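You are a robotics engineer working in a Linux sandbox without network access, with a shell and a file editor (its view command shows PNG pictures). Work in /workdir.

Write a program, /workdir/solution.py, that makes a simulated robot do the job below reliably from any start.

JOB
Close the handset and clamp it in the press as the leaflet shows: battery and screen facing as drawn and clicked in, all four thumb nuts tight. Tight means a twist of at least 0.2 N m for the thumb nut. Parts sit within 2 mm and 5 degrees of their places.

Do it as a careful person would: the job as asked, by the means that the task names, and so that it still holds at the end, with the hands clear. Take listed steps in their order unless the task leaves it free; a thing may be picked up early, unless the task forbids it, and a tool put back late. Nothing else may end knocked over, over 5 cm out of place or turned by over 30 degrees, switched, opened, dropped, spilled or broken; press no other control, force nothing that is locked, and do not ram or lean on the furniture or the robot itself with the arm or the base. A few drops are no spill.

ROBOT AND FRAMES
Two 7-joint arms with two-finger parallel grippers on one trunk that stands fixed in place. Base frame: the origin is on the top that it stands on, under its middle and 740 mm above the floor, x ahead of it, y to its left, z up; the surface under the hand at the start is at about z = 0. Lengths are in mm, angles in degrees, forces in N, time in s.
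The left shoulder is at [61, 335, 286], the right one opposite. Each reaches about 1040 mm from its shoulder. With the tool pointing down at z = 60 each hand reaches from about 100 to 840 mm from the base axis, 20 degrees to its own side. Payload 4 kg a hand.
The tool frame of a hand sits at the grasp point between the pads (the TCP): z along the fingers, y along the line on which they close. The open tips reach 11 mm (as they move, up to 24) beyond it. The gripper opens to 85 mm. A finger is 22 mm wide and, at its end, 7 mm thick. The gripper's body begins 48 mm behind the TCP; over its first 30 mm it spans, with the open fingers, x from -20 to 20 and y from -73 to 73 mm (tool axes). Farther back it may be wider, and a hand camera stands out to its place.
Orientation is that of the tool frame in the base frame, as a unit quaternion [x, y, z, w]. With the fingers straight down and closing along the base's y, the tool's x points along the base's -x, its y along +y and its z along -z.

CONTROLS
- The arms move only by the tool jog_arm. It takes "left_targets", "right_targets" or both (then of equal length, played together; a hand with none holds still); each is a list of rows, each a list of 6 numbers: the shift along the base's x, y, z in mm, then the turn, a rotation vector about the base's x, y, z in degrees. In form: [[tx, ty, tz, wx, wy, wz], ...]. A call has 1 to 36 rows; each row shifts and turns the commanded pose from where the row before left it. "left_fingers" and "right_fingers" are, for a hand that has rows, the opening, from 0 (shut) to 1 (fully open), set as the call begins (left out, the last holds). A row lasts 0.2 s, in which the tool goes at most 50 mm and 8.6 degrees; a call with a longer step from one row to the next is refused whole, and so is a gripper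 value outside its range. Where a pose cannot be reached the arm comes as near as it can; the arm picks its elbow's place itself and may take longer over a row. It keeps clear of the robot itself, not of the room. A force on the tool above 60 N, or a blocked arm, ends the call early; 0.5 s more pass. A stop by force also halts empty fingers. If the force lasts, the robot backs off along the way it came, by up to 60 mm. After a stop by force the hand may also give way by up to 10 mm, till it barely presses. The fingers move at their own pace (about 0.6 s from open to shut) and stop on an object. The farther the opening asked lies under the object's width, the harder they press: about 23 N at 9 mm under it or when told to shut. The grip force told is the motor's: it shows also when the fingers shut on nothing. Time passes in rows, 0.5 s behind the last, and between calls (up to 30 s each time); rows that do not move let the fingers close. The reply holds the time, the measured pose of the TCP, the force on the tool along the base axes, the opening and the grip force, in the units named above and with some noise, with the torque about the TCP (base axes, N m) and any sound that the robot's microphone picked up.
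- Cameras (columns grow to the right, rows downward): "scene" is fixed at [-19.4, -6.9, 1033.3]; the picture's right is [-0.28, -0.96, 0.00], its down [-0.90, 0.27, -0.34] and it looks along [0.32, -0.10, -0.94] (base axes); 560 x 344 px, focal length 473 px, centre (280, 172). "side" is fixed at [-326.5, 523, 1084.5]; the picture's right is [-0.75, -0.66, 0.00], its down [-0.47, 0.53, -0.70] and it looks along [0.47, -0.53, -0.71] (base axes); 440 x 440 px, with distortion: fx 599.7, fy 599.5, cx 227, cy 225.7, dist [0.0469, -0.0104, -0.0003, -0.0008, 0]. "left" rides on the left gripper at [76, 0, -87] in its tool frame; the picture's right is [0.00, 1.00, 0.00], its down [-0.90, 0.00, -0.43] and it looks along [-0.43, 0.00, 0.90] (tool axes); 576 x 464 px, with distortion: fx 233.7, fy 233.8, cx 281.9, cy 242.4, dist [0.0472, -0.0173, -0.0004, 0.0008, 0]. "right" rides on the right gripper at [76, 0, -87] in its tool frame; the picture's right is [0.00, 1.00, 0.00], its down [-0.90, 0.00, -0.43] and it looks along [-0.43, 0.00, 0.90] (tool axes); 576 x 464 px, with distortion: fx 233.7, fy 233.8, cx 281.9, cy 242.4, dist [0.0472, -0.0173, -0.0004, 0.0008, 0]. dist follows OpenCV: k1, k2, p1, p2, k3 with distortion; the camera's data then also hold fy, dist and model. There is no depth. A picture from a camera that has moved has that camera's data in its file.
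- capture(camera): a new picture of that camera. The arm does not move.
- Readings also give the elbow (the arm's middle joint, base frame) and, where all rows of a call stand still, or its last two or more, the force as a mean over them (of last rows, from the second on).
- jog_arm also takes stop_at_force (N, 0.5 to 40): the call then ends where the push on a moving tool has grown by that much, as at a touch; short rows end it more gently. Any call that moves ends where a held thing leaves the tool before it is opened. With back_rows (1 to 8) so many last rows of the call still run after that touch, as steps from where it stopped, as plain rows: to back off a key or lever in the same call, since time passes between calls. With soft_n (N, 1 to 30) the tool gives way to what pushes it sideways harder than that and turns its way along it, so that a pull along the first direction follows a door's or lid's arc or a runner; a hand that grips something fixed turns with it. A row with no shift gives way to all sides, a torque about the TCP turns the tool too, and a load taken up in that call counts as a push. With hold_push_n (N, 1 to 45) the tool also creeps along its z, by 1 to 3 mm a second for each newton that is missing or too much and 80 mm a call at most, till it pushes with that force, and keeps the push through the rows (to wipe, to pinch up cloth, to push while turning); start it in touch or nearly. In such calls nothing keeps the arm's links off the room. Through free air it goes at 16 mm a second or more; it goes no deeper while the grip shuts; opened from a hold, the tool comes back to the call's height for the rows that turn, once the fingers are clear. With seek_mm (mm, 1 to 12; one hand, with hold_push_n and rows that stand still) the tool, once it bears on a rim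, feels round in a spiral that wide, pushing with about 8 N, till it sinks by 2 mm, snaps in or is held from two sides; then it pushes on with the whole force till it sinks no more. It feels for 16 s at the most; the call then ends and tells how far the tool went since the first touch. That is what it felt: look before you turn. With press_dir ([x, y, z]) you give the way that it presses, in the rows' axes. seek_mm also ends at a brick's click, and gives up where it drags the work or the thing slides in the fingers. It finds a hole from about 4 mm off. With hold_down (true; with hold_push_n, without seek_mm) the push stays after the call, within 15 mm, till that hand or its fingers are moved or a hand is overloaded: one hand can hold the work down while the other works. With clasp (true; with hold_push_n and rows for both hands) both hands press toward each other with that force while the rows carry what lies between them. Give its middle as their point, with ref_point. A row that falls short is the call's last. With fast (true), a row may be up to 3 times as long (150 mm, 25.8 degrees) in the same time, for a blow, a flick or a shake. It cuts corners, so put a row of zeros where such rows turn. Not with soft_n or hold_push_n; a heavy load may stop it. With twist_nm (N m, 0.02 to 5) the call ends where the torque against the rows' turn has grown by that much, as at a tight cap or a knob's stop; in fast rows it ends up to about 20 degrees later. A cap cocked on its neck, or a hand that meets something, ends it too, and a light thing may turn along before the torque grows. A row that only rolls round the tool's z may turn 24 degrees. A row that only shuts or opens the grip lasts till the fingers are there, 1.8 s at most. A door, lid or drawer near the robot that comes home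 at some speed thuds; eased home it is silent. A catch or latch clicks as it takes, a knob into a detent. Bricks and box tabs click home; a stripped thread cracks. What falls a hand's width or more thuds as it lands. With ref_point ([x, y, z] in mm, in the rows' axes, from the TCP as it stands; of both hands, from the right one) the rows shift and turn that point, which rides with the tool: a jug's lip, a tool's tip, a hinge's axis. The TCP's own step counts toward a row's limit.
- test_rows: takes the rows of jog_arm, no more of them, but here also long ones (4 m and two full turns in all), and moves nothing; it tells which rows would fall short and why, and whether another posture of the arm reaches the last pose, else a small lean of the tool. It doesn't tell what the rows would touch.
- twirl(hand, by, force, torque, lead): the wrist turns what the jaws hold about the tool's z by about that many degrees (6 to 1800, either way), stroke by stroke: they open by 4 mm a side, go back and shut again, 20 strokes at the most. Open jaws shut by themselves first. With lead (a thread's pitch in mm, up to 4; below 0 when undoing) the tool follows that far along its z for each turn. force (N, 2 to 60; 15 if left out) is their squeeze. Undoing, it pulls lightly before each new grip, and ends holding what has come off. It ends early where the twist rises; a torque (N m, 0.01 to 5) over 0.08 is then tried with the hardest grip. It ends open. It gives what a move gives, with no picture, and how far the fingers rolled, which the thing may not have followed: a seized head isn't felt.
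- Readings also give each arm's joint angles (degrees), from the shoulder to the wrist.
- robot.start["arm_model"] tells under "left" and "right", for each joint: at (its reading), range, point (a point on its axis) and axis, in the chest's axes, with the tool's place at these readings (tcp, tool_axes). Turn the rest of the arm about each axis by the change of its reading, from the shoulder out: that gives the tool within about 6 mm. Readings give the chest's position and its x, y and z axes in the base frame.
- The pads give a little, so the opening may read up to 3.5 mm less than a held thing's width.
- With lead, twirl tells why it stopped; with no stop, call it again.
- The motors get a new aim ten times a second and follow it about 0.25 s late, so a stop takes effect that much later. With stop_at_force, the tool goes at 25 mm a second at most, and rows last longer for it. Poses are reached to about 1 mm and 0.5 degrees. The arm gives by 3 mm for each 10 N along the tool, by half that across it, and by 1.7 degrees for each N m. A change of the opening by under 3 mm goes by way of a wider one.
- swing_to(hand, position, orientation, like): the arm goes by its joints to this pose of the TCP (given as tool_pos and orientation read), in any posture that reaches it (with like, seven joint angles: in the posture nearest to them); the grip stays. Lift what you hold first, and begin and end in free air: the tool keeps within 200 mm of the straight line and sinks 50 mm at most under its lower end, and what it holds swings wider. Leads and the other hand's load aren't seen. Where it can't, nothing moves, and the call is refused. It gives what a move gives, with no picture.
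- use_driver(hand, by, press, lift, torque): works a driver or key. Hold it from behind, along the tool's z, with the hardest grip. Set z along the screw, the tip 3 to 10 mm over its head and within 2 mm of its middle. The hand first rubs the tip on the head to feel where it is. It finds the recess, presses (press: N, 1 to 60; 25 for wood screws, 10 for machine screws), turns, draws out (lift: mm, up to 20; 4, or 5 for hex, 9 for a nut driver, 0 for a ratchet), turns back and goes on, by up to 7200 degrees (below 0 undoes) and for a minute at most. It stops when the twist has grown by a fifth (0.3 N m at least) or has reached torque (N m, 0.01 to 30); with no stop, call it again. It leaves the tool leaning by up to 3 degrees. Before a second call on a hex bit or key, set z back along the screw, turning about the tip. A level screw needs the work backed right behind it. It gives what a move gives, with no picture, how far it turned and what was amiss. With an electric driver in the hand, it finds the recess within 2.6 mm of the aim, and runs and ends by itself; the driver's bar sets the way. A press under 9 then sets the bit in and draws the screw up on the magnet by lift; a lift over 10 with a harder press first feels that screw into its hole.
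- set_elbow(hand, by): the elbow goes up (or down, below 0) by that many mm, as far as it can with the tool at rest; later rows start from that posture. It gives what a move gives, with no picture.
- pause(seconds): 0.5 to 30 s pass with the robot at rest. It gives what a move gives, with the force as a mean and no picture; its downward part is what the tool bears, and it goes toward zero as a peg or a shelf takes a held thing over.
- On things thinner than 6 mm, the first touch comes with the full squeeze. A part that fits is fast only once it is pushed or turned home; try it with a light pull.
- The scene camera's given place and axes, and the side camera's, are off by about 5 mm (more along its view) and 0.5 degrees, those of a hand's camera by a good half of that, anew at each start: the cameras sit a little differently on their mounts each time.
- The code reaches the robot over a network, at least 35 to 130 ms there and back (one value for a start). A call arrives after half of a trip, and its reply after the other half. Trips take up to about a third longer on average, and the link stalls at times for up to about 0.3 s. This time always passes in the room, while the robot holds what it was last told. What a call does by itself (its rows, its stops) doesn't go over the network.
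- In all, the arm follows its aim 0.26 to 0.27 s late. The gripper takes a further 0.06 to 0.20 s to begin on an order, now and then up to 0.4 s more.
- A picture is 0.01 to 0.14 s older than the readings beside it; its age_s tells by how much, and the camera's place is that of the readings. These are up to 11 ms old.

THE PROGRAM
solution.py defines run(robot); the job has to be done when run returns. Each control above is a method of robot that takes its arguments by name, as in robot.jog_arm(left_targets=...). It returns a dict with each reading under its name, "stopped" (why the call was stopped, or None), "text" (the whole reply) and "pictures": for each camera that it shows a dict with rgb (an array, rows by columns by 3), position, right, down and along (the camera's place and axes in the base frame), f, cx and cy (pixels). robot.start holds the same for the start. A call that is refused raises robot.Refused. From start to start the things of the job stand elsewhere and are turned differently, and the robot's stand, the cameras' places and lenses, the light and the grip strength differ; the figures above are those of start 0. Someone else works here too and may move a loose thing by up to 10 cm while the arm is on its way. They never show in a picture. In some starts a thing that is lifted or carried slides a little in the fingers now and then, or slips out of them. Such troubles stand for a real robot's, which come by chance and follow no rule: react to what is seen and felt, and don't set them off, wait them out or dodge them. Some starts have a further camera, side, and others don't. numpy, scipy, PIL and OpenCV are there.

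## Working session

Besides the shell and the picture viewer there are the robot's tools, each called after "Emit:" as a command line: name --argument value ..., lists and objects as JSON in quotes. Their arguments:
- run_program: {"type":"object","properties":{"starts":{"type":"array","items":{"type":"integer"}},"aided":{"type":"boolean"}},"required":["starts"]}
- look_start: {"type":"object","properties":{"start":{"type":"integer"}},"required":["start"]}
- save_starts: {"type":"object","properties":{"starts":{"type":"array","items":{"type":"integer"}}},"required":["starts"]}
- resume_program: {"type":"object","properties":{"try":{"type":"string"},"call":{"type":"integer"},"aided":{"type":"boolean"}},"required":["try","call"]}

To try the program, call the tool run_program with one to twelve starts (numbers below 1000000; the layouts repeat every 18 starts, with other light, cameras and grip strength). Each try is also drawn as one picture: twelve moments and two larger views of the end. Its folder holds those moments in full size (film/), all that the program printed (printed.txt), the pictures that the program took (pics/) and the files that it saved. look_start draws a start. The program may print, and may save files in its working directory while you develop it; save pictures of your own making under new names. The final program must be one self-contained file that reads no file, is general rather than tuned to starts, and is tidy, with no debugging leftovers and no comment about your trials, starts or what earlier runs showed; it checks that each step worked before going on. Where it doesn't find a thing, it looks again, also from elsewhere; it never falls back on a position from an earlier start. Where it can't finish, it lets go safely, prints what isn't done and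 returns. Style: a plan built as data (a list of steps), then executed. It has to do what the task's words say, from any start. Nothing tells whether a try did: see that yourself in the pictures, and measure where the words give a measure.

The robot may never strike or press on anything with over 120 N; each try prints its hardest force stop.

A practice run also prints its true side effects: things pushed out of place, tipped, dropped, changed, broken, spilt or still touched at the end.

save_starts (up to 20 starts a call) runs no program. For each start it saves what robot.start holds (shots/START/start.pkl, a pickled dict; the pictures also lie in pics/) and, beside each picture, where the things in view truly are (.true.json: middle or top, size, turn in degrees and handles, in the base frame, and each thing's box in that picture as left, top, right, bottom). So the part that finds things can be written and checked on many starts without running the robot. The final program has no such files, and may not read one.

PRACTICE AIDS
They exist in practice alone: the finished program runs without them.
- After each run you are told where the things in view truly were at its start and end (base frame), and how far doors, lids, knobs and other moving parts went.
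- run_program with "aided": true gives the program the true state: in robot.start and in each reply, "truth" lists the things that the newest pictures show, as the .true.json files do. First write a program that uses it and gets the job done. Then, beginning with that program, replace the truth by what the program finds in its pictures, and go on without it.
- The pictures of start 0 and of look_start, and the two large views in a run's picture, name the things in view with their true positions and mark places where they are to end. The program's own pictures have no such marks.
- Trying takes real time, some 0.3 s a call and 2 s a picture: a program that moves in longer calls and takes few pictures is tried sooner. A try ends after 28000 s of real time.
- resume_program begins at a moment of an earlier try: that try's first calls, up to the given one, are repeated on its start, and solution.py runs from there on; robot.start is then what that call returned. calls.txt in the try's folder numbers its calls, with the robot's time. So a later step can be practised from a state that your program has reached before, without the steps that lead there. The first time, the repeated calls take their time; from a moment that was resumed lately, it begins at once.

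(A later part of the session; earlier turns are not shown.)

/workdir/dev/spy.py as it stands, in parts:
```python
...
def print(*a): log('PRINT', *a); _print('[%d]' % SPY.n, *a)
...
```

Emit:
run_program --starts '[112,113,114,115,116,117,118,119,120,121,122,123]' --aided false

```text
start 112: the program ran to its end; ended at 1879 s after 796 calls; force stops 0; side effects: none; picture: runs/047_start112/film.png
truly, at the start (base frame, mm): press base middle [345.0, -105.0, 25.0], turned -90.0 degrees; blue silicone pad middle [239.0, 31.0, 16.0], turned -89.0 degrees; red silicone pad middle [384.0, 123.0, 17.0], turned -89.0 degrees; open handset middle [386.0, 33.0, 17.0], turned -89.0 degrees; press plate middle [423.0, -290.0, 22.0], turned -90.0 degrees; stop sleeve middle [187.0, -47.0, 10.0], turned -109.0 degrees; stop sleeve middle [218.0, -87.0, 10.0], turned -148.0 degrees; stop sleeve middle [184.0, -322.0, 10.0], turned 92.0 degrees; long battery middle [309.0, 197.0, 16.0], turned -89.0 degrees; new screen middle [237.0, 121.0, 16.0], turned -89.0 degrees; thumb nut middle [304.0, -343.0, 13.0], turned -162.0 degrees; thumb nut middle [101.0, -176.0, 8.0], turned -21.0 degrees; thumb nut middle [296.0, -284.0, 13.0], turned -8.0 degrees; thumb nut middle [110.0, -115.0, 8.0], turned -92.0 degrees; leaflet middle [614.0, -105.0, 133.0], turned -90.0 degrees; parts board middle [353.0, -295.0, 3.0], turned -90.0 degrees
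truly, at the end (base frame, mm): press base middle [346.0, -105.0, 25.0], turned -90.0 degrees; blue silicone pad middle [346.0, -106.0, 18.0], turned -90.0 degrees; red silicone pad middle [345.0, -105.0, 32.0], turned -90.0 degrees; open handset middle [346.0, -105.0, 23.0], turned -90.0 degrees; press plate middle [345.0, -105.0, 52.0], turned -90.0 degrees; stop sleeve middle [294.0, -153.0, 26.0], turned -69.0 degrees; stop sleeve middle [398.0, -58.0, 26.0], turned -112.0 degrees; stop sleeve middle [294.0, -57.0, 26.0], turned 152.0 degrees; stop sleeve middle [397.0, -153.0, 26.0], turned -111.0 degrees; long battery middle [342.0, -114.0, 24.0], turned -90.0 degrees; new screen middle [346.0, -105.0, 28.0], turned -90.0 degrees; thumb nut middle [293.0, -153.0, 51.0], turned -119.0 degrees; thumb nut middle [397.0, -153.0, 51.0], turned -108.0 degrees; thumb nut middle [398.0, -57.0, 51.0], turned -3.0 degrees; thumb nut middle [294.0, -57.0, 51.0], turned -151.0 degrees; grey cloth tray middle [350.0, -640.0, 15.0], turned -90.0 degrees
screw on nut 1: the nut did not find its stud
screw on nut 1: the nut did not find its stud
screw on nut 4: the part slipped out of the fingers
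The handset is closed and clamped.

start 113: the program ran to its end; ended at 1626 s after 593 calls; force stops 0; side effects: none; picture: runs/047_start113/film.png
truly, at the start (base frame, mm): press base middle [295.0, -55.0, 25.0], turned -90.0 degrees; blue silicone pad middle [226.0, 69.0, 16.0], turned -88.0 degrees; red silicone pad middle [371.0, 163.0, 17.0], turned -88.0 degrees; open handset middle [373.0, 73.0, 17.0], turned -88.0 degrees; press plate middle [373.0, -240.0, 22.0], turned -90.0 degrees; stop sleeve middle [98.0, -16.0, 10.0], turned -14.0 degrees; stop sleeve middle [408.0, -86.0, 10.0], turned -61.0 degrees; stop sleeve middle [161.0, -13.0, 10.0], turned -117.0 degrees; stop sleeve middle [195.0, -273.0, 15.0], turned 61.0 degrees; long battery middle [295.0, 236.0, 16.0], turned -88.0 degrees; new screen middle [224.0, 159.0, 16.0], turned -88.0 degrees; thumb nut middle [21.0, -216.0, 8.0], turned -57.0 degrees; thumb nut middle [109.0, -119.0, 8.0], turned 86.0 degrees; thumb nut middle [109.0, -239.0, 8.0], turned -14.0 degrees; thumb nut middle [252.0, -253.0, 13.0], turned 84.0 degrees; leaflet middle [564.0, -55.0, 133.0], turned -90.0 degrees
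truly, at the end (base frame, mm): press base middle [295.0, -55.0, 25.0], turned -90.0 degrees; blue silicone pad middle [296.0, -55.0, 18.0], turned -90.0 degrees; red silicone pad middle [295.0, -55.0, 32.0], turned -90.0 degrees; open handset middle [296.0, -55.0, 23.0], turned -90.0 degrees; press plate middle [295.0, -54.0, 52.0], turned -90.0 degrees; stop sleeve middle [244.0, -7.0, 26.0], turned 151.0 degrees; stop sleeve middle [348.0, -7.0, 26.0], turned -2.0 degrees; stop sleeve middle [244.0, -104.0, 26.0], turned -111.0 degrees; stop sleeve middle [347.0, -103.0, 26.0], turned -50.0 degrees; long battery middle [292.0, -63.0, 24.0], turned -90.0 degrees; new screen middle [296.0, -55.0, 28.0], turned -90.0 degrees; thumb nut middle [347.0, -103.0, 51.0], turned -54.0 degrees; thumb nut middle [347.0, -7.0, 51.0], turned 34.0 degrees; thumb nut middle [243.0, -7.0, 51.0], turned -1.0 degrees; thumb nut middle [243.0, -103.0, 51.0], turned 128.0 degrees; grey cloth tray middle [300.0, -590.0, 15.0], turned -90.0 degrees
The handset is closed and clamped.

start 114: the program ran to its end; ended at 1606 s after 575 calls; force stops 0; side effects: none; picture: runs/047_start114/film.png
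truly, at the start (base frame, mm): press base middle [295.0, -105.0, 25.0], turned -90.0 degrees; blue silicone pad middle [230.0, 15.0, 16.0], turned -90.0 degrees; red silicone pad middle [377.0, 105.0, 17.0], turned -90.0 degrees; open handset middle [377.0, 15.0, 17.0], turned -90.0 degrees; press plate middle [373.0, -290.0, 22.0], turned -90.0 degrees; stop sleeve middle [50.0, -52.0, 10.0], turned 142.0 degrees; stop sleeve middle [412.0, -373.0, 15.0], turned -28.0 degrees; stop sleeve middle [159.0, -103.0, 10.0], turned 167.0 degrees; stop sleeve middle [327.0, -387.0, 15.0], turned -56.0 degrees; long battery middle [303.0, 180.0, 16.0], turned -90.0 degrees; new screen middle [230.0, 105.0, 16.0], turned -90.0 degrees; thumb nut middle [109.0, -201.0, 8.0], turned -159.0 degrees; thumb nut middle [83.0, -132.0, 8.0], turned -138.0 degrees; thumb nut middle [193.0, -237.0, 13.0], turned -34.0 degrees; thumb nut middle [118.0, -48.0, 8.0], turned 135.0 degrees; leaflet middle [567.0, -108.0, 133.0], turned -90.0 degrees
truly, at the end (base frame, mm): press base middle [296.0, -105.0, 25.0], turned -89.0 degrees; blue silicone pad middle [296.0, -105.0, 18.0], turned -89.0 degrees; red silicone pad middle [296.0, -105.0, 32.0], turned -89.0 degrees; open handset middle [296.0, -105.0, 23.0], turned -89.0 degrees; press plate middle [297.0, -105.0, 52.0], turned -89.0 degrees; stop sleeve middle [349.0, -153.0, 26.0], turned 103.0 degrees; stop sleeve middle [244.0, -58.0, 26.0], turned 155.0 degrees; stop sleeve middle [245.0, -153.0, 26.0], turned -158.0 degrees; stop sleeve middle [348.0, -57.0, 26.0], turned 51.0 degrees; long battery middle [292.0, -113.0, 24.0], turned -89.0 degrees; new screen middle [296.0, -105.0, 28.0], turned -89.0 degrees; thumb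 nut middle [349.0, -152.0, 51.0], turned 142.0 degrees; thumb nut middle [245.0, -154.0, 51.0], turned 178.0 degrees; thumb nut middle [243.0, -58.0, 51.0], turned -56.0 degrees; thumb nut middle [347.0, -56.0, 51.0], turned 112.0 degrees; grey cloth tray middle [300.0, -640.0, 15.0], turned -90.0 degrees
The handset is closed and clamped.

start 115: the program ran to its end; ended at 1573 s after 538 calls; force stops 0; side effects: none; picture: runs/047_start115/film.png
truly, at the start (base frame, mm): press base middle [345.0, -405.0, 25.0], turned -90.0 degrees; blue silicone pad middle [266.0, -274.0, 16.0], turned -89.0 degrees; red silicone pad middle [412.0, -183.0, 17.0], turned -89.0 degrees; open handset middle [413.0, -273.0, 17.0], turned -89.0 degrees; press plate middle [423.0, -590.0, 22.0], turned -90.0 degrees; stop sleeve middle [465.0, -383.0, 10.0], turned 91.0 degrees; stop sleeve middle [149.0, -615.0, 10.0], turned 27.0 degrees; stop sleeve middle [179.0, -344.0, 10.0], turned -5.0 degrees; stop sleeve middle [392.0, -683.0, 15.0], turned 116.0 degrees; long battery middle [337.0, -109.0, 16.0], turned -89.0 degrees; new screen middle [265.0, -184.0, 16.0], turned -89.0 degrees; thumb nut middle [86.0, -688.0, 8.0], turned -174.0 degrees; thumb nut middle [222.0, -673.0, 13.0], turned 114.0 degrees; thumb nut middle [293.0, -560.0, 13.0], turned 94.0 degrees; thumb nut middle [177.0, -459.0, 8.0], turned 25.0 degrees; red scrap tray middle [365.0, 20.0, 15.0], turned -90.0 degrees
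truly, at the end (base frame, mm): press base middle [345.0, -405.0, 25.0], turned -91.0 degrees; blue silicone pad middle [344.0, -406.0, 18.0], turned -91.0 degrees; red silicone pad middle [345.0, -405.0, 32.0], turned -91.0 degrees; open handset middle [345.0, -406.0, 23.0], turned -91.0 degrees; press plate middle [345.0, -405.0, 52.0], turned -90.0 degrees; stop sleeve middle [292.0, -453.0, 26.0], turned 0.0 degrees; stop sleeve middle [293.0, -357.0, 26.0], turned -160.0 degrees; stop sleeve middle [396.0, -454.0, 26.0], turned -86.0 degrees; stop sleeve middle [397.0, -358.0, 26.0], turned -113.0 degrees; long battery middle [341.0, -414.0, 24.0], turned -90.0 degrees; new screen middle [345.0, -406.0, 28.0], turned -91.0 degrees; thumb nut middle [293.0, -357.0, 51.0], turned -103.0 degrees; thumb nut middle [292.0, -453.0, 51.0], turned 118.0 degrees; thumb nut middle [397.0, -358.0, 51.0], turned 110.0 degrees; thumb nut middle [396.0, -454.0, 51.0], turned 21.0 degrees; parts board middle [353.0, -595.0, 3.0], turned -90.0 degrees
The handset is closed and clamped.

start 116: the program ran to its end; ended at 1431 s after 501 calls; force stops 0; side effects: none; picture: runs/047_start116/film.png
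truly, at the start (base frame, mm): press base middle [345.0, -55.0, 25.0], turned -90.0 degrees; blue silicone pad middle [253.0, 91.0, 16.0], turned -93.0 degrees; red silicone pad middle [405.0, 173.0, 17.0], turned -93.0 degrees; open handset middle [400.0, 83.0, 17.0], turned -93.0 degrees; press plate middle [370.0, -206.0, 22.0], turned 77.0 degrees; stop sleeve middle [98.0, -241.0, 10.0], turned -19.0 degrees; stop sleeve middle [367.0, -329.0, 15.0], turned -114.0 degrees; stop sleeve middle [145.0, -186.0, 10.0], turned -32.0 degrees; stop sleeve middle [108.0, -198.0, 10.0], turned -123.0 degrees; long battery middle [336.0, 252.0, 16.0], turned -93.0 degrees; new screen middle [259.0, 181.0, 16.0], turned -93.0 degrees; thumb nut middle [485.0, -133.0, 13.0], turned 114.0 degrees; thumb nut middle [260.0, -244.0, 13.0], turned -174.0 degrees; thumb nut middle [480.0, -9.0, 8.0], turned 100.0 degrees; thumb nut middle [171.0, -93.0, 8.0], turned 27.0 degrees; parts board middle [331.0, 159.0, 7.0], turned -93.0 degrees
truly, at the end (base frame, mm): press base middle [345.0, -56.0, 25.0], turned -90.0 degrees; blue silicone pad middle [345.0, -55.0, 18.0], turned -90.0 degrees; red silicone pad middle [345.0, -56.0, 32.0], turned -90.0 degrees; open handset middle [345.0, -55.0, 23.0], turned -90.0 degrees; press plate middle [345.0, -55.0, 52.0], turned 89.0 degrees; stop sleeve middle [396.0, -104.0, 26.0], turned -132.0 degrees; stop sleeve middle [397.0, -8.0, 26.0], turned -23.0 degrees; stop sleeve middle [293.0, -103.0, 26.0], turned 170.0 degrees; stop sleeve middle [293.0, -7.0, 26.0], turned -109.0 degrees; long battery middle [341.0, -64.0, 24.0], turned -90.0 degrees; new screen middle [345.0, -55.0, 28.0], turned -90.0 degrees; thumb nut middle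 [293.0, -7.0, 51.0], turned 0.0 degrees; thumb nut middle [397.0, -104.0, 51.0], turned 148.0 degrees; thumb nut middle [293.0, -103.0, 51.0], turned 83.0 degrees; thumb nut middle [397.0, -8.0, 51.0], turned -11.0 degrees; grey cloth tray middle [350.0, -590.0, 15.0], turned -90.0 degrees
The handset is closed and clamped.

start 117: the program ran to its end; ended at 1857 s after 762 calls; force stops 0; side effects: none; picture: runs/047_start117/film.png
truly, at the start (base frame, mm): press base middle [295.0, -55.0, 25.0], turned -90.0 degrees; blue silicone pad middle [206.0, 69.0, 16.0], turned -89.0 degrees; red silicone pad middle [351.0, 162.0, 17.0], turned -89.0 degrees; open handset middle [353.0, 72.0, 17.0], turned -89.0 degrees; press plate middle [373.0, -240.0, 22.0], turned -90.0 degrees; stop sleeve middle [437.0, -15.0, 10.0], turned -161.0 degrees; stop sleeve middle [432.0, -138.0, 15.0], turned 107.0 degrees; stop sleeve middle [269.0, -227.0, 15.0], turned 69.0 degrees; stop sleeve middle [21.0, -255.0, 10.0], turned -77.0 degrees; long battery middle [275.0, 235.0, 16.0], turned -89.0 degrees; new screen middle [204.0, 159.0, 16.0], turned -89.0 degrees; thumb nut middle [419.0, -73.0, 8.0], turned -12.0 degrees; thumb nut middle [176.0, -91.0, 8.0], turned -89.0 degrees; thumb nut middle [94.0, -149.0, 8.0], turned 176.0 degrees; thumb nut middle [128.0, -52.0, 8.0], turned 150.0 degrees; leaflet middle [564.0, -55.0, 133.0], turned -90.0 degrees
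truly, at the end (base frame, mm): press base middle [296.0, -55.0, 25.0], turned -90.0 degrees; blue silicone pad middle [296.0, -55.0, 18.0], turned -90.0 degrees; red silicone pad middle [296.0, -55.0, 32.0], turned -90.0 degrees; open handset middle [296.0, -54.0, 23.0], turned -90.0 degrees; press plate middle [296.0, -54.0, 52.0], turned -90.0 degrees; stop sleeve middle [243.0, -103.0, 26.0], turned 105.0 degrees; stop sleeve middle [348.0, -8.0, 26.0], turned 171.0 degrees; stop sleeve middle [244.0, -7.0, 26.0], turned 111.0 degrees; stop sleeve middle [348.0, -103.0, 26.0], turned -48.0 degrees; long battery middle [292.0, -63.0, 24.0], turned -90.0 degrees; new screen middle [296.0, -54.0, 28.0], turned -90.0 degrees; thumb nut middle [244.0, -6.0, 51.0], turned -130.0 degrees; thumb nut middle [348.0, -7.0, 51.0], turned -95.0 degrees; thumb nut middle [347.0, -103.0, 51.0], turned 164.0 degrees; thumb nut middle [243.0, -102.0, 51.0], turned 89.0 degrees; grey cloth tray middle [300.0, -590.0, 15.0], turned -90.0 degrees
put sleeve 1 on its stud: the sleeve did not go onto its stud
put sleeve 4 on its stud: the part slipped out of the fingers
screw on nut 1: the nut did not find its stud
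screw on nut 1: the nut did not find its stud
The handset is closed and clamped.

start 118: the program ran to its end; ended at 1465 s after 511 calls; force stops 0; side effects: none; picture: runs/047_start118/film.png
truly, at the start (base frame, mm): press base middle [345.0, -55.0, 25.0], turned -90.0 degrees; blue silicone pad middle [280.0, 65.0, 16.0], turned -90.0 degrees; red silicone pad middle [427.0, 155.0, 17.0], turned -90.0 degrees; open handset middle [427.0, 65.0, 17.0], turned -90.0 degrees; press plate middle [423.0, -240.0, 22.0], turned -90.0 degrees; stop sleeve middle [268.0, -214.0, 15.0], turned -164.0 degrees; stop sleeve middle [193.0, -94.0, 10.0], turned 41.0 degrees; stop sleeve middle [161.0, -57.0, 10.0], turned -142.0 degrees; stop sleeve middle [304.0, -260.0, 15.0], turned 113.0 degrees; long battery middle [353.0, 230.0, 16.0], turned -90.0 degrees; new screen middle [280.0, 155.0, 16.0], turned -90.0 degrees; thumb nut middle [475.0, -58.0, 8.0], turned 71.0 degrees; thumb nut middle [119.0, 39.0, 8.0], turned 62.0 degrees; thumb nut middle [256.0, -154.0, 13.0], turned 88.0 degrees; thumb nut middle [353.0, -336.0, 13.0], turned -125.0 degrees; leaflet middle [614.0, -55.0, 133.0], turned -90.0 degrees
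truly, at the end (base frame, mm): press base middle [345.0, -55.0, 25.0], turned -90.0 degrees; blue silicone pad middle [345.0, -55.0, 18.0], turned -90.0 degrees; red silicone pad middle [345.0, -56.0, 32.0], turned -90.0 degrees; open handset middle [345.0, -55.0, 23.0], turned -90.0 degrees; press plate middle [345.0, -54.0, 52.0], turned -90.0 degrees; stop sleeve middle [397.0, -103.0, 26.0], turned 68.0 degrees; stop sleeve middle [293.0, -103.0, 26.0], turned 70.0 degrees; stop sleeve middle [292.0, -8.0, 26.0], turned -121.0 degrees; stop sleeve middle [397.0, -7.0, 26.0], turned -164.0 degrees; long battery middle [341.0, -63.0, 24.0], turned -90.0 degrees; new screen middle [345.0, -55.0, 28.0], turned -90.0 degrees; thumb nut middle [292.0, -8.0, 51.0], turned 81.0 degrees; thumb nut middle [397.0, -103.0, 51.0], turned -109.0 degrees; thumb nut middle [293.0, -104.0, 51.0], turned 64.0 degrees; thumb nut middle [396.0, -7.0, 51.0], turned -102.0 degrees; grey cloth tray middle [350.0, -590.0, 15.0], turned -90.0 degrees
The handset is closed and clamped.

start 119: the program ran to its end; ended at 1684 s after 652 calls; force stops 0; side effects: none; picture: runs/047_start119/film.png
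truly, at the start (base frame, mm): press base middle [345.0, -105.0, 25.0], turned -90.0 degrees; blue silicone pad middle [240.0, 23.0, 16.0], turned -90.0 degrees; red silicone pad middle [387.0, 112.0, 17.0], turned -90.0 degrees; open handset middle [387.0, 22.0, 17.0], turned -90.0 degrees; press plate middle [417.0, -354.0, 22.0], turned 28.0 degrees; stop sleeve middle [108.0, -168.0, 10.0], turned 142.0 degrees; stop sleeve middle [390.0, -226.0, 15.0], turned 57.0 degrees; stop sleeve middle [241.0, -195.0, 15.0], turned -75.0 degrees; stop sleeve middle [438.0, -201.0, 15.0], turned 88.0 degrees; long battery middle [314.0, 188.0, 16.0], turned -90.0 degrees; new screen middle [240.0, 113.0, 16.0], turned -90.0 degrees; thumb nut middle [211.0, -84.0, 8.0], turned -36.0 degrees; thumb nut middle [302.0, -379.0, 13.0], turned -82.0 degrees; thumb nut middle [202.0, -412.0, 10.0], turned -138.0 degrees; thumb nut middle [110.0, -220.0, 8.0], turned 70.0 degrees; parts board middle [313.0, 95.0, 7.0], turned -90.0 degrees
truly, at the end (base frame, mm): press base middle [344.0, -105.0, 25.0], turned -89.0 degrees; blue silicone pad middle [345.0, -105.0, 18.0], turned -89.0 degrees; red silicone pad middle [344.0, -105.0, 32.0], turned -89.0 degrees; open handset middle [345.0, -105.0, 23.0], turned -89.0 degrees; press plate middle [344.0, -105.0, 52.0], turned 91.0 degrees; stop sleeve middle [398.0, -152.0, 26.0], turned 15.0 degrees; stop sleeve middle [396.0, -56.0, 26.0], turned 132.0 degrees; stop sleeve middle [291.0, -58.0, 26.0], turned -18.0 degrees; stop sleeve middle [293.0, -153.0, 26.0], turned 160.0 degrees; long battery middle [341.0, -113.0, 24.0], turned -89.0 degrees; new screen middle [345.0, -105.0, 28.0], turned -89.0 degrees; thumb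 nut middle [396.0, -56.0, 51.0], turned -77.0 degrees; thumb nut middle [293.0, -154.0, 51.0], turned -72.0 degrees; thumb nut middle [397.0, -152.0, 51.0], turned -162.0 degrees; thumb nut middle [292.0, -58.0, 51.0], turned 45.0 degrees; grey cloth tray middle [350.0, -640.0, 15.0], turned -90.0 degrees
screw on nut 2: the thumb nut is not where it was seen
The handset is closed and clamped.

start 120: the program ran to its end; ended at 1618 s after 597 calls; force stops 0; side effects: none; picture: runs/047_start120/film.png
truly, at the start (base frame, mm): press base middle [345.0, -55.0, 25.0], turned -90.0 degrees; blue silicone pad middle [231.0, 83.0, 16.0], turned -94.0 degrees; red silicone pad middle [383.0, 163.0, 17.0], turned -94.0 degrees; open handset middle [378.0, 73.0, 17.0], turned -94.0 degrees; press plate middle [419.0, -302.0, 22.0], turned -180.0 degrees; stop sleeve middle [298.0, -368.0, 7.0], turned 178.0 degrees; stop sleeve middle [225.0, -279.0, 15.0], turned 107.0 degrees; stop sleeve middle [476.0, -56.0, 10.0], turned 130.0 degrees; stop sleeve middle [311.0, -191.0, 15.0], turned 104.0 degrees; long battery middle [315.0, 243.0, 16.0], turned -94.0 degrees; new screen middle [237.0, 173.0, 16.0], turned -94.0 degrees; thumb nut middle [134.0, -98.0, 8.0], turned 89.0 degrees; thumb nut middle [271.0, -314.0, 13.0], turned 57.0 degrees; thumb nut middle [240.0, -175.0, 13.0], turned 7.0 degrees; thumb nut middle [77.0, -250.0, 8.0], turned 21.0 degrees; leaflet middle [614.0, -55.0, 133.0], turned -90.0 degrees
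truly, at the end (base frame, mm): press base middle [345.0, -56.0, 25.0], turned -91.0 degrees; blue silicone pad middle [345.0, -56.0, 18.0], turned -91.0 degrees; red silicone pad middle [345.0, -56.0, 32.0], turned -91.0 degrees; open handset middle [345.0, -56.0, 23.0], turned -90.0 degrees; press plate middle [344.0, -56.0, 52.0], turned -91.0 degrees; stop sleeve middle [396.0, -104.0, 26.0], turned -146.0 degrees; stop sleeve middle [292.0, -8.0, 26.0], turned 168.0 degrees; stop sleeve middle [293.0, -103.0, 26.0], turned -162.0 degrees; stop sleeve middle [397.0, -9.0, 26.0], turned 161.0 degrees; long battery middle [341.0, -65.0, 24.0], turned -91.0 degrees; new screen middle [345.0, -56.0, 28.0], turned -91.0 degrees; thumb nut middle [292.0, -104.0, 51.0], turned 31.0 degrees; thumb nut middle [293.0, -8.0, 51.0], turned 102.0 degrees; thumb nut middle [397.0, -9.0, 51.0], turned -10.0 degrees; thumb nut middle [396.0, -105.0, 51.0], turned -35.0 degrees; grey cloth tray middle [350.0, -590.0, 15.0], turned -90.0 degrees
lay the clear plate on: the part slipped out of the fingers
The handset is closed and clamped.

start 121: the program ran to its end; ended at 1506 s after 546 calls; force stops 0; side effects: none; picture: runs/047_start121/film.png
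truly, at the start (base frame, mm): press base middle [295.0, -55.0, 25.0], turned -90.0 degrees; blue silicone pad middle [230.0, 65.0, 16.0], turned -90.0 degrees; red silicone pad middle [377.0, 155.0, 17.0], turned -90.0 degrees; open handset middle [377.0, 65.0, 17.0], turned -90.0 degrees; press plate middle [361.0, -313.0, 22.0], turned 8.0 degrees; stop sleeve middle [105.0, -164.0, 10.0], turned 103.0 degrees; stop sleeve middle [209.0, -183.0, 15.0], turned 42.0 degrees; stop sleeve middle [114.0, -128.0, 10.0], turned 147.0 degrees; stop sleeve middle [296.0, -156.0, 15.0], turned 108.0 degrees; long battery middle [303.0, 230.0, 16.0], turned -90.0 degrees; new screen middle [230.0, 155.0, 16.0], turned -90.0 degrees; thumb nut middle [88.0, -46.0, 8.0], turned 47.0 degrees; thumb nut middle [257.0, -195.0, 13.0], turned -73.0 degrees; thumb nut middle [159.0, -85.0, 8.0], turned -46.0 degrees; thumb nut middle [232.0, -284.0, 13.0], turned -155.0 degrees; leaflet middle [567.0, -71.0, 133.0], turned -90.0 degrees
truly, at the end (base frame, mm): press base middle [295.0, -55.0, 25.0], turned -90.0 degrees; blue silicone pad middle [296.0, -56.0, 18.0], turned -90.0 degrees; red silicone pad middle [296.0, -55.0, 32.0], turned -90.0 degrees; open handset middle [296.0, -55.0, 23.0], turned -90.0 degrees; press plate middle [295.0, -55.0, 52.0], turned 90.0 degrees; stop sleeve middle [347.0, -104.0, 26.0], turned -61.0 degrees; stop sleeve middle [243.0, -103.0, 26.0], turned -118.0 degrees; stop sleeve middle [244.0, -7.0, 26.0], turned -152.0 degrees; stop sleeve middle [348.0, -8.0, 26.0], turned 150.0 degrees; long battery middle [292.0, -64.0, 24.0], turned -90.0 degrees; new screen middle [296.0, -55.0, 28.0], turned -90.0 degrees; thumb nut middle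 [243.0, -7.0, 51.0], turned -10.0 degrees; thumb nut middle [243.0, -103.0, 51.0], turned -88.0 degrees; thumb nut middle [347.0, -7.0, 51.0], turned -101.0 degrees; thumb nut middle [347.0, -103.0, 51.0], turned 177.0 degrees; grey cloth tray middle [300.0, -590.0, 15.0], turned -90.0 degrees
screw on nut 4: the part slipped out of the fingers
The handset is closed and clamped.

start 122: the program ran to its end; ended at 1647 s after 592 calls; force stops 0; side effects: none; picture: runs/047_start122/film.png
truly, at the start (base frame, mm): press base middle [345.0, -105.0, 25.0], turned -90.0 degrees; blue silicone pad middle [274.0, 23.0, 16.0], turned -91.0 degrees; red silicone pad middle [422.0, 112.0, 17.0], turned -91.0 degrees; open handset middle [421.0, 22.0, 17.0], turned -91.0 degrees; press plate middle [389.0, -300.0, 22.0], turned 0.0 degrees; stop sleeve middle [218.0, -109.0, 10.0], turned 7.0 degrees; stop sleeve middle [106.0, -206.0, 10.0], turned 140.0 degrees; stop sleeve middle [98.0, -138.0, 10.0], turned 26.0 degrees; stop sleeve middle [204.0, -389.0, 15.0], turned -121.0 degrees; long battery middle [348.0, 188.0, 16.0], turned -91.0 degrees; new screen middle [275.0, 113.0, 16.0], turned -91.0 degrees; thumb nut middle [228.0, -252.0, 13.0], turned 11.0 degrees; thumb nut middle [127.0, -44.0, 8.0], turned 53.0 degrees; thumb nut middle [139.0, -132.0, 8.0], turned -26.0 degrees; thumb nut middle [298.0, -337.0, 13.0], turned -140.0 degrees; leaflet middle [614.0, -105.0, 133.0], turned -90.0 degrees
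truly, at the end (base frame, mm): press base middle [345.0, -106.0, 25.0], turned -90.0 degrees; blue silicone pad middle [345.0, -106.0, 18.0], turned -89.0 degrees; red silicone pad middle [344.0, -106.0, 32.0], turned -89.0 degrees; open handset middle [345.0, -106.0, 23.0], turned -89.0 degrees; press plate middle [345.0, -105.0, 52.0], turned 90.0 degrees; stop sleeve middle [396.0, -58.0, 26.0], turned 37.0 degrees; stop sleeve middle [396.0, -153.0, 26.0], turned 35.0 degrees; stop sleeve middle [293.0, -155.0, 26.0], turned -163.0 degrees; stop sleeve middle [292.0, -59.0, 26.0], turned -31.0 degrees; long battery middle [341.0, -114.0, 24.0], turned -89.0 degrees; new screen middle [345.0, -106.0, 28.0], turned -89.0 degrees; thumb nut middle [292.0, -58.0, 51.0], turned 46.0 degrees; thumb nut middle [397.0, -154.0, 51.0], turned -38.0 degrees; thumb nut middle [293.0, -154.0, 51.0], turned -74.0 degrees; thumb nut middle [396.0, -58.0, 51.0], turned -124.0 degrees; grey cloth tray middle [350.0, -640.0, 15.0], turned -90.0 degrees
screw on nut 1: the thumb nut is not where it was seen
The handset is closed and clamped.

start 123: the program ran to its end; ended at 1571 s after 521 calls; force stops 0; side effects: none; picture: runs/047_start123/film.png
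truly, at the start (base frame, mm): press base middle [345.0, -205.0, 25.0], turned -90.0 degrees; blue silicone pad middle [190.0, -81.0, 16.0], turned -88.0 degrees; red silicone pad middle [333.0, 14.0, 17.0], turned -88.0 degrees; open handset middle [336.0, -76.0, 17.0], turned -88.0 degrees; press plate middle [409.0, -436.0, 22.0], turned -165.0 degrees; stop sleeve middle [236.0, -197.0, 10.0], turned 31.0 degrees; stop sleeve middle [455.0, -203.0, 10.0], turned -61.0 degrees; stop sleeve middle [257.0, -411.0, 15.0], turned -7.0 degrees; stop sleeve middle [134.0, -443.0, 10.0], turned -42.0 degrees; long battery middle [256.0, 87.0, 16.0], turned -88.0 degrees; new screen middle [186.0, 9.0, 16.0], turned -88.0 degrees; thumb nut middle [463.0, -108.0, 8.0], turned 54.0 degrees; thumb nut middle [172.0, -236.0, 8.0], turned 146.0 degrees; thumb nut middle [215.0, -334.0, 13.0], turned 176.0 degrees; thumb nut middle [122.0, -396.0, 8.0], turned 59.0 degrees; parts board middle [353.0, -395.0, 3.0], turned -90.0 degrees
truly, at the end (base frame, mm): press base middle [345.0, -206.0, 25.0], turned -90.0 degrees; blue silicone pad middle [345.0, -206.0, 18.0], turned -90.0 degrees; red silicone pad middle [345.0, -205.0, 32.0], turned -90.0 degrees; open handset middle [345.0, -205.0, 23.0], turned -90.0 degrees; press plate middle [345.0, -206.0, 52.0], turned -90.0 degrees; stop sleeve middle [293.0, -253.0, 26.0], turned -65.0 degrees; stop sleeve middle [396.0, -158.0, 26.0], turned 14.0 degrees; stop sleeve middle [292.0, -158.0, 26.0], turned 102.0 degrees; stop sleeve middle [396.0, -253.0, 26.0], turned -34.0 degrees; long battery middle [341.0, -214.0, 24.0], turned -90.0 degrees; new screen middle [345.0, -205.0, 28.0], turned -90.0 degrees; thumb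 nut middle [397.0, -158.0, 51.0], turned 17.0 degrees; thumb nut middle [293.0, -158.0, 51.0], turned 144.0 degrees; thumb nut middle [293.0, -254.0, 51.0], turned -129.0 degrees; thumb nut middle [397.0, -254.0, 51.0], turned 162.0 degrees; parts board middle [353.0, -395.0, 3.0], turned -90.0 degrees
The handset is closed and clamped.
```

```bash
cd /workdir; cmp solution.py runs/047_start112/solution.py && echo "same file as the last batch"; grep -nE "\bopen\(|pickle|truth|SPY" solution.py; ls runs/047_start112/film; grep -n twirl runs/047_start112/calls.txt | tail -4 | cut -c1-220
for s in $(seq 112 123); do echo "$s twirls: $(grep -c twirl runs/047_start$s/calls.txt)"; done | tr '\n' ' '
python - <<'E'
import cv2, numpy as np, glob
print(cv2.imread('/workdir/runs/047_start112/film.png').shape)
E
```

```text
same file as the last batch
00_0s.png
01_43s.png
02_107s.png
03_181s.png
04_253s.png
05_359s.png
06_507s.png
07_727s.png
08_1108s.png
09_1409s.png
10_1657s.png
11_1879s.png
761:761 1800.0 s twirl
770:770 1821.8 s twirl
780:780 1846.5 s twirl
793:793 1872.2 s twirl
112 twirls: 16 113 twirls: 16 114 twirls: 16 115 twirls: 17 116 twirls: 16 117 twirls: 16 118 twirls: 16 119 twirls: 16 120 twirls: 16 121 twirls: 16 122 twirls: 16 123 twirls: 16 (1000, 1280, 3)
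```

View /workdir/runs/047_start117/film.png

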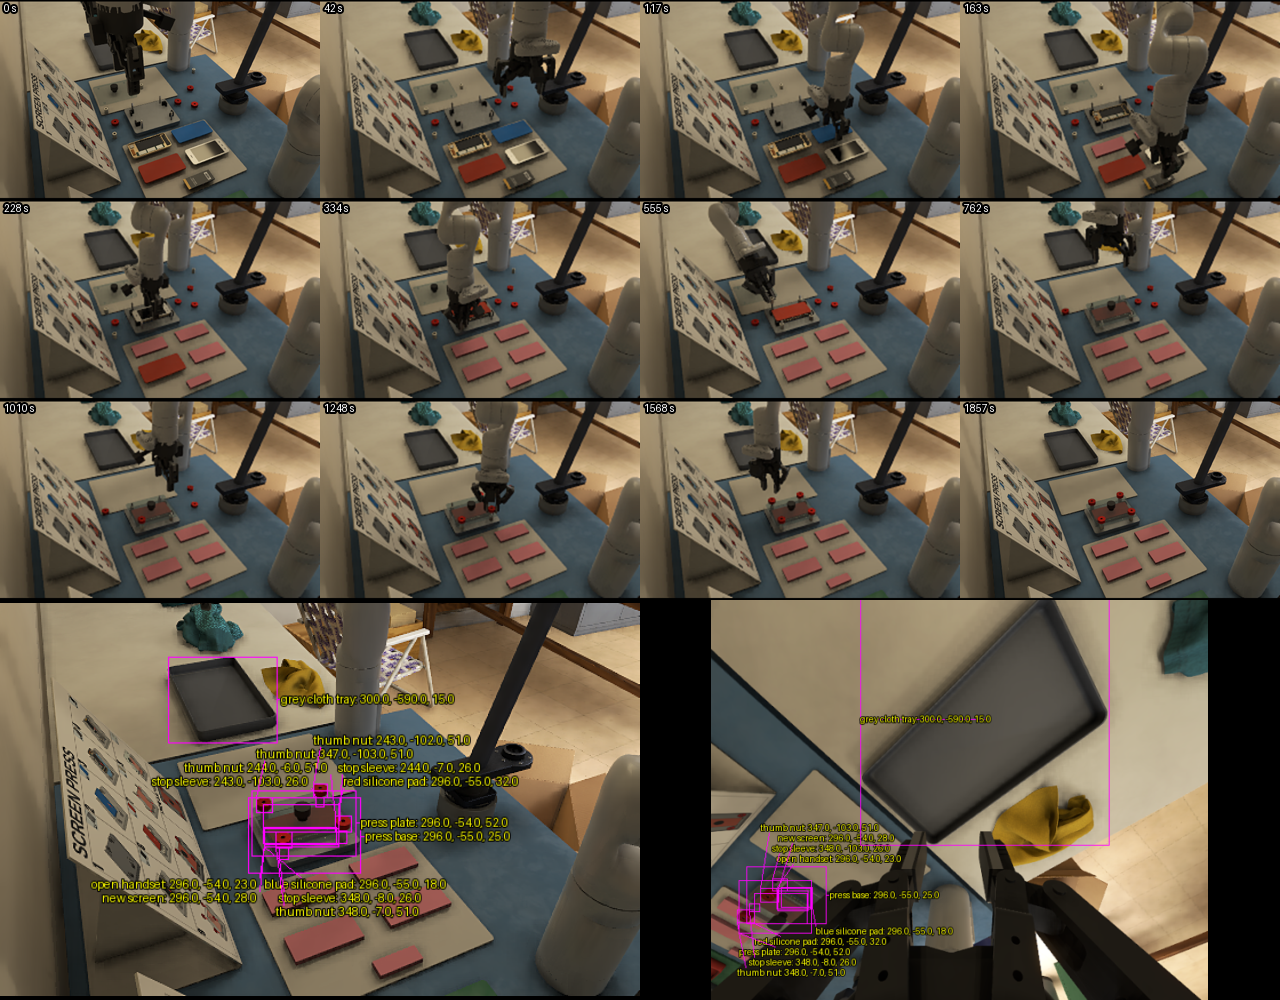

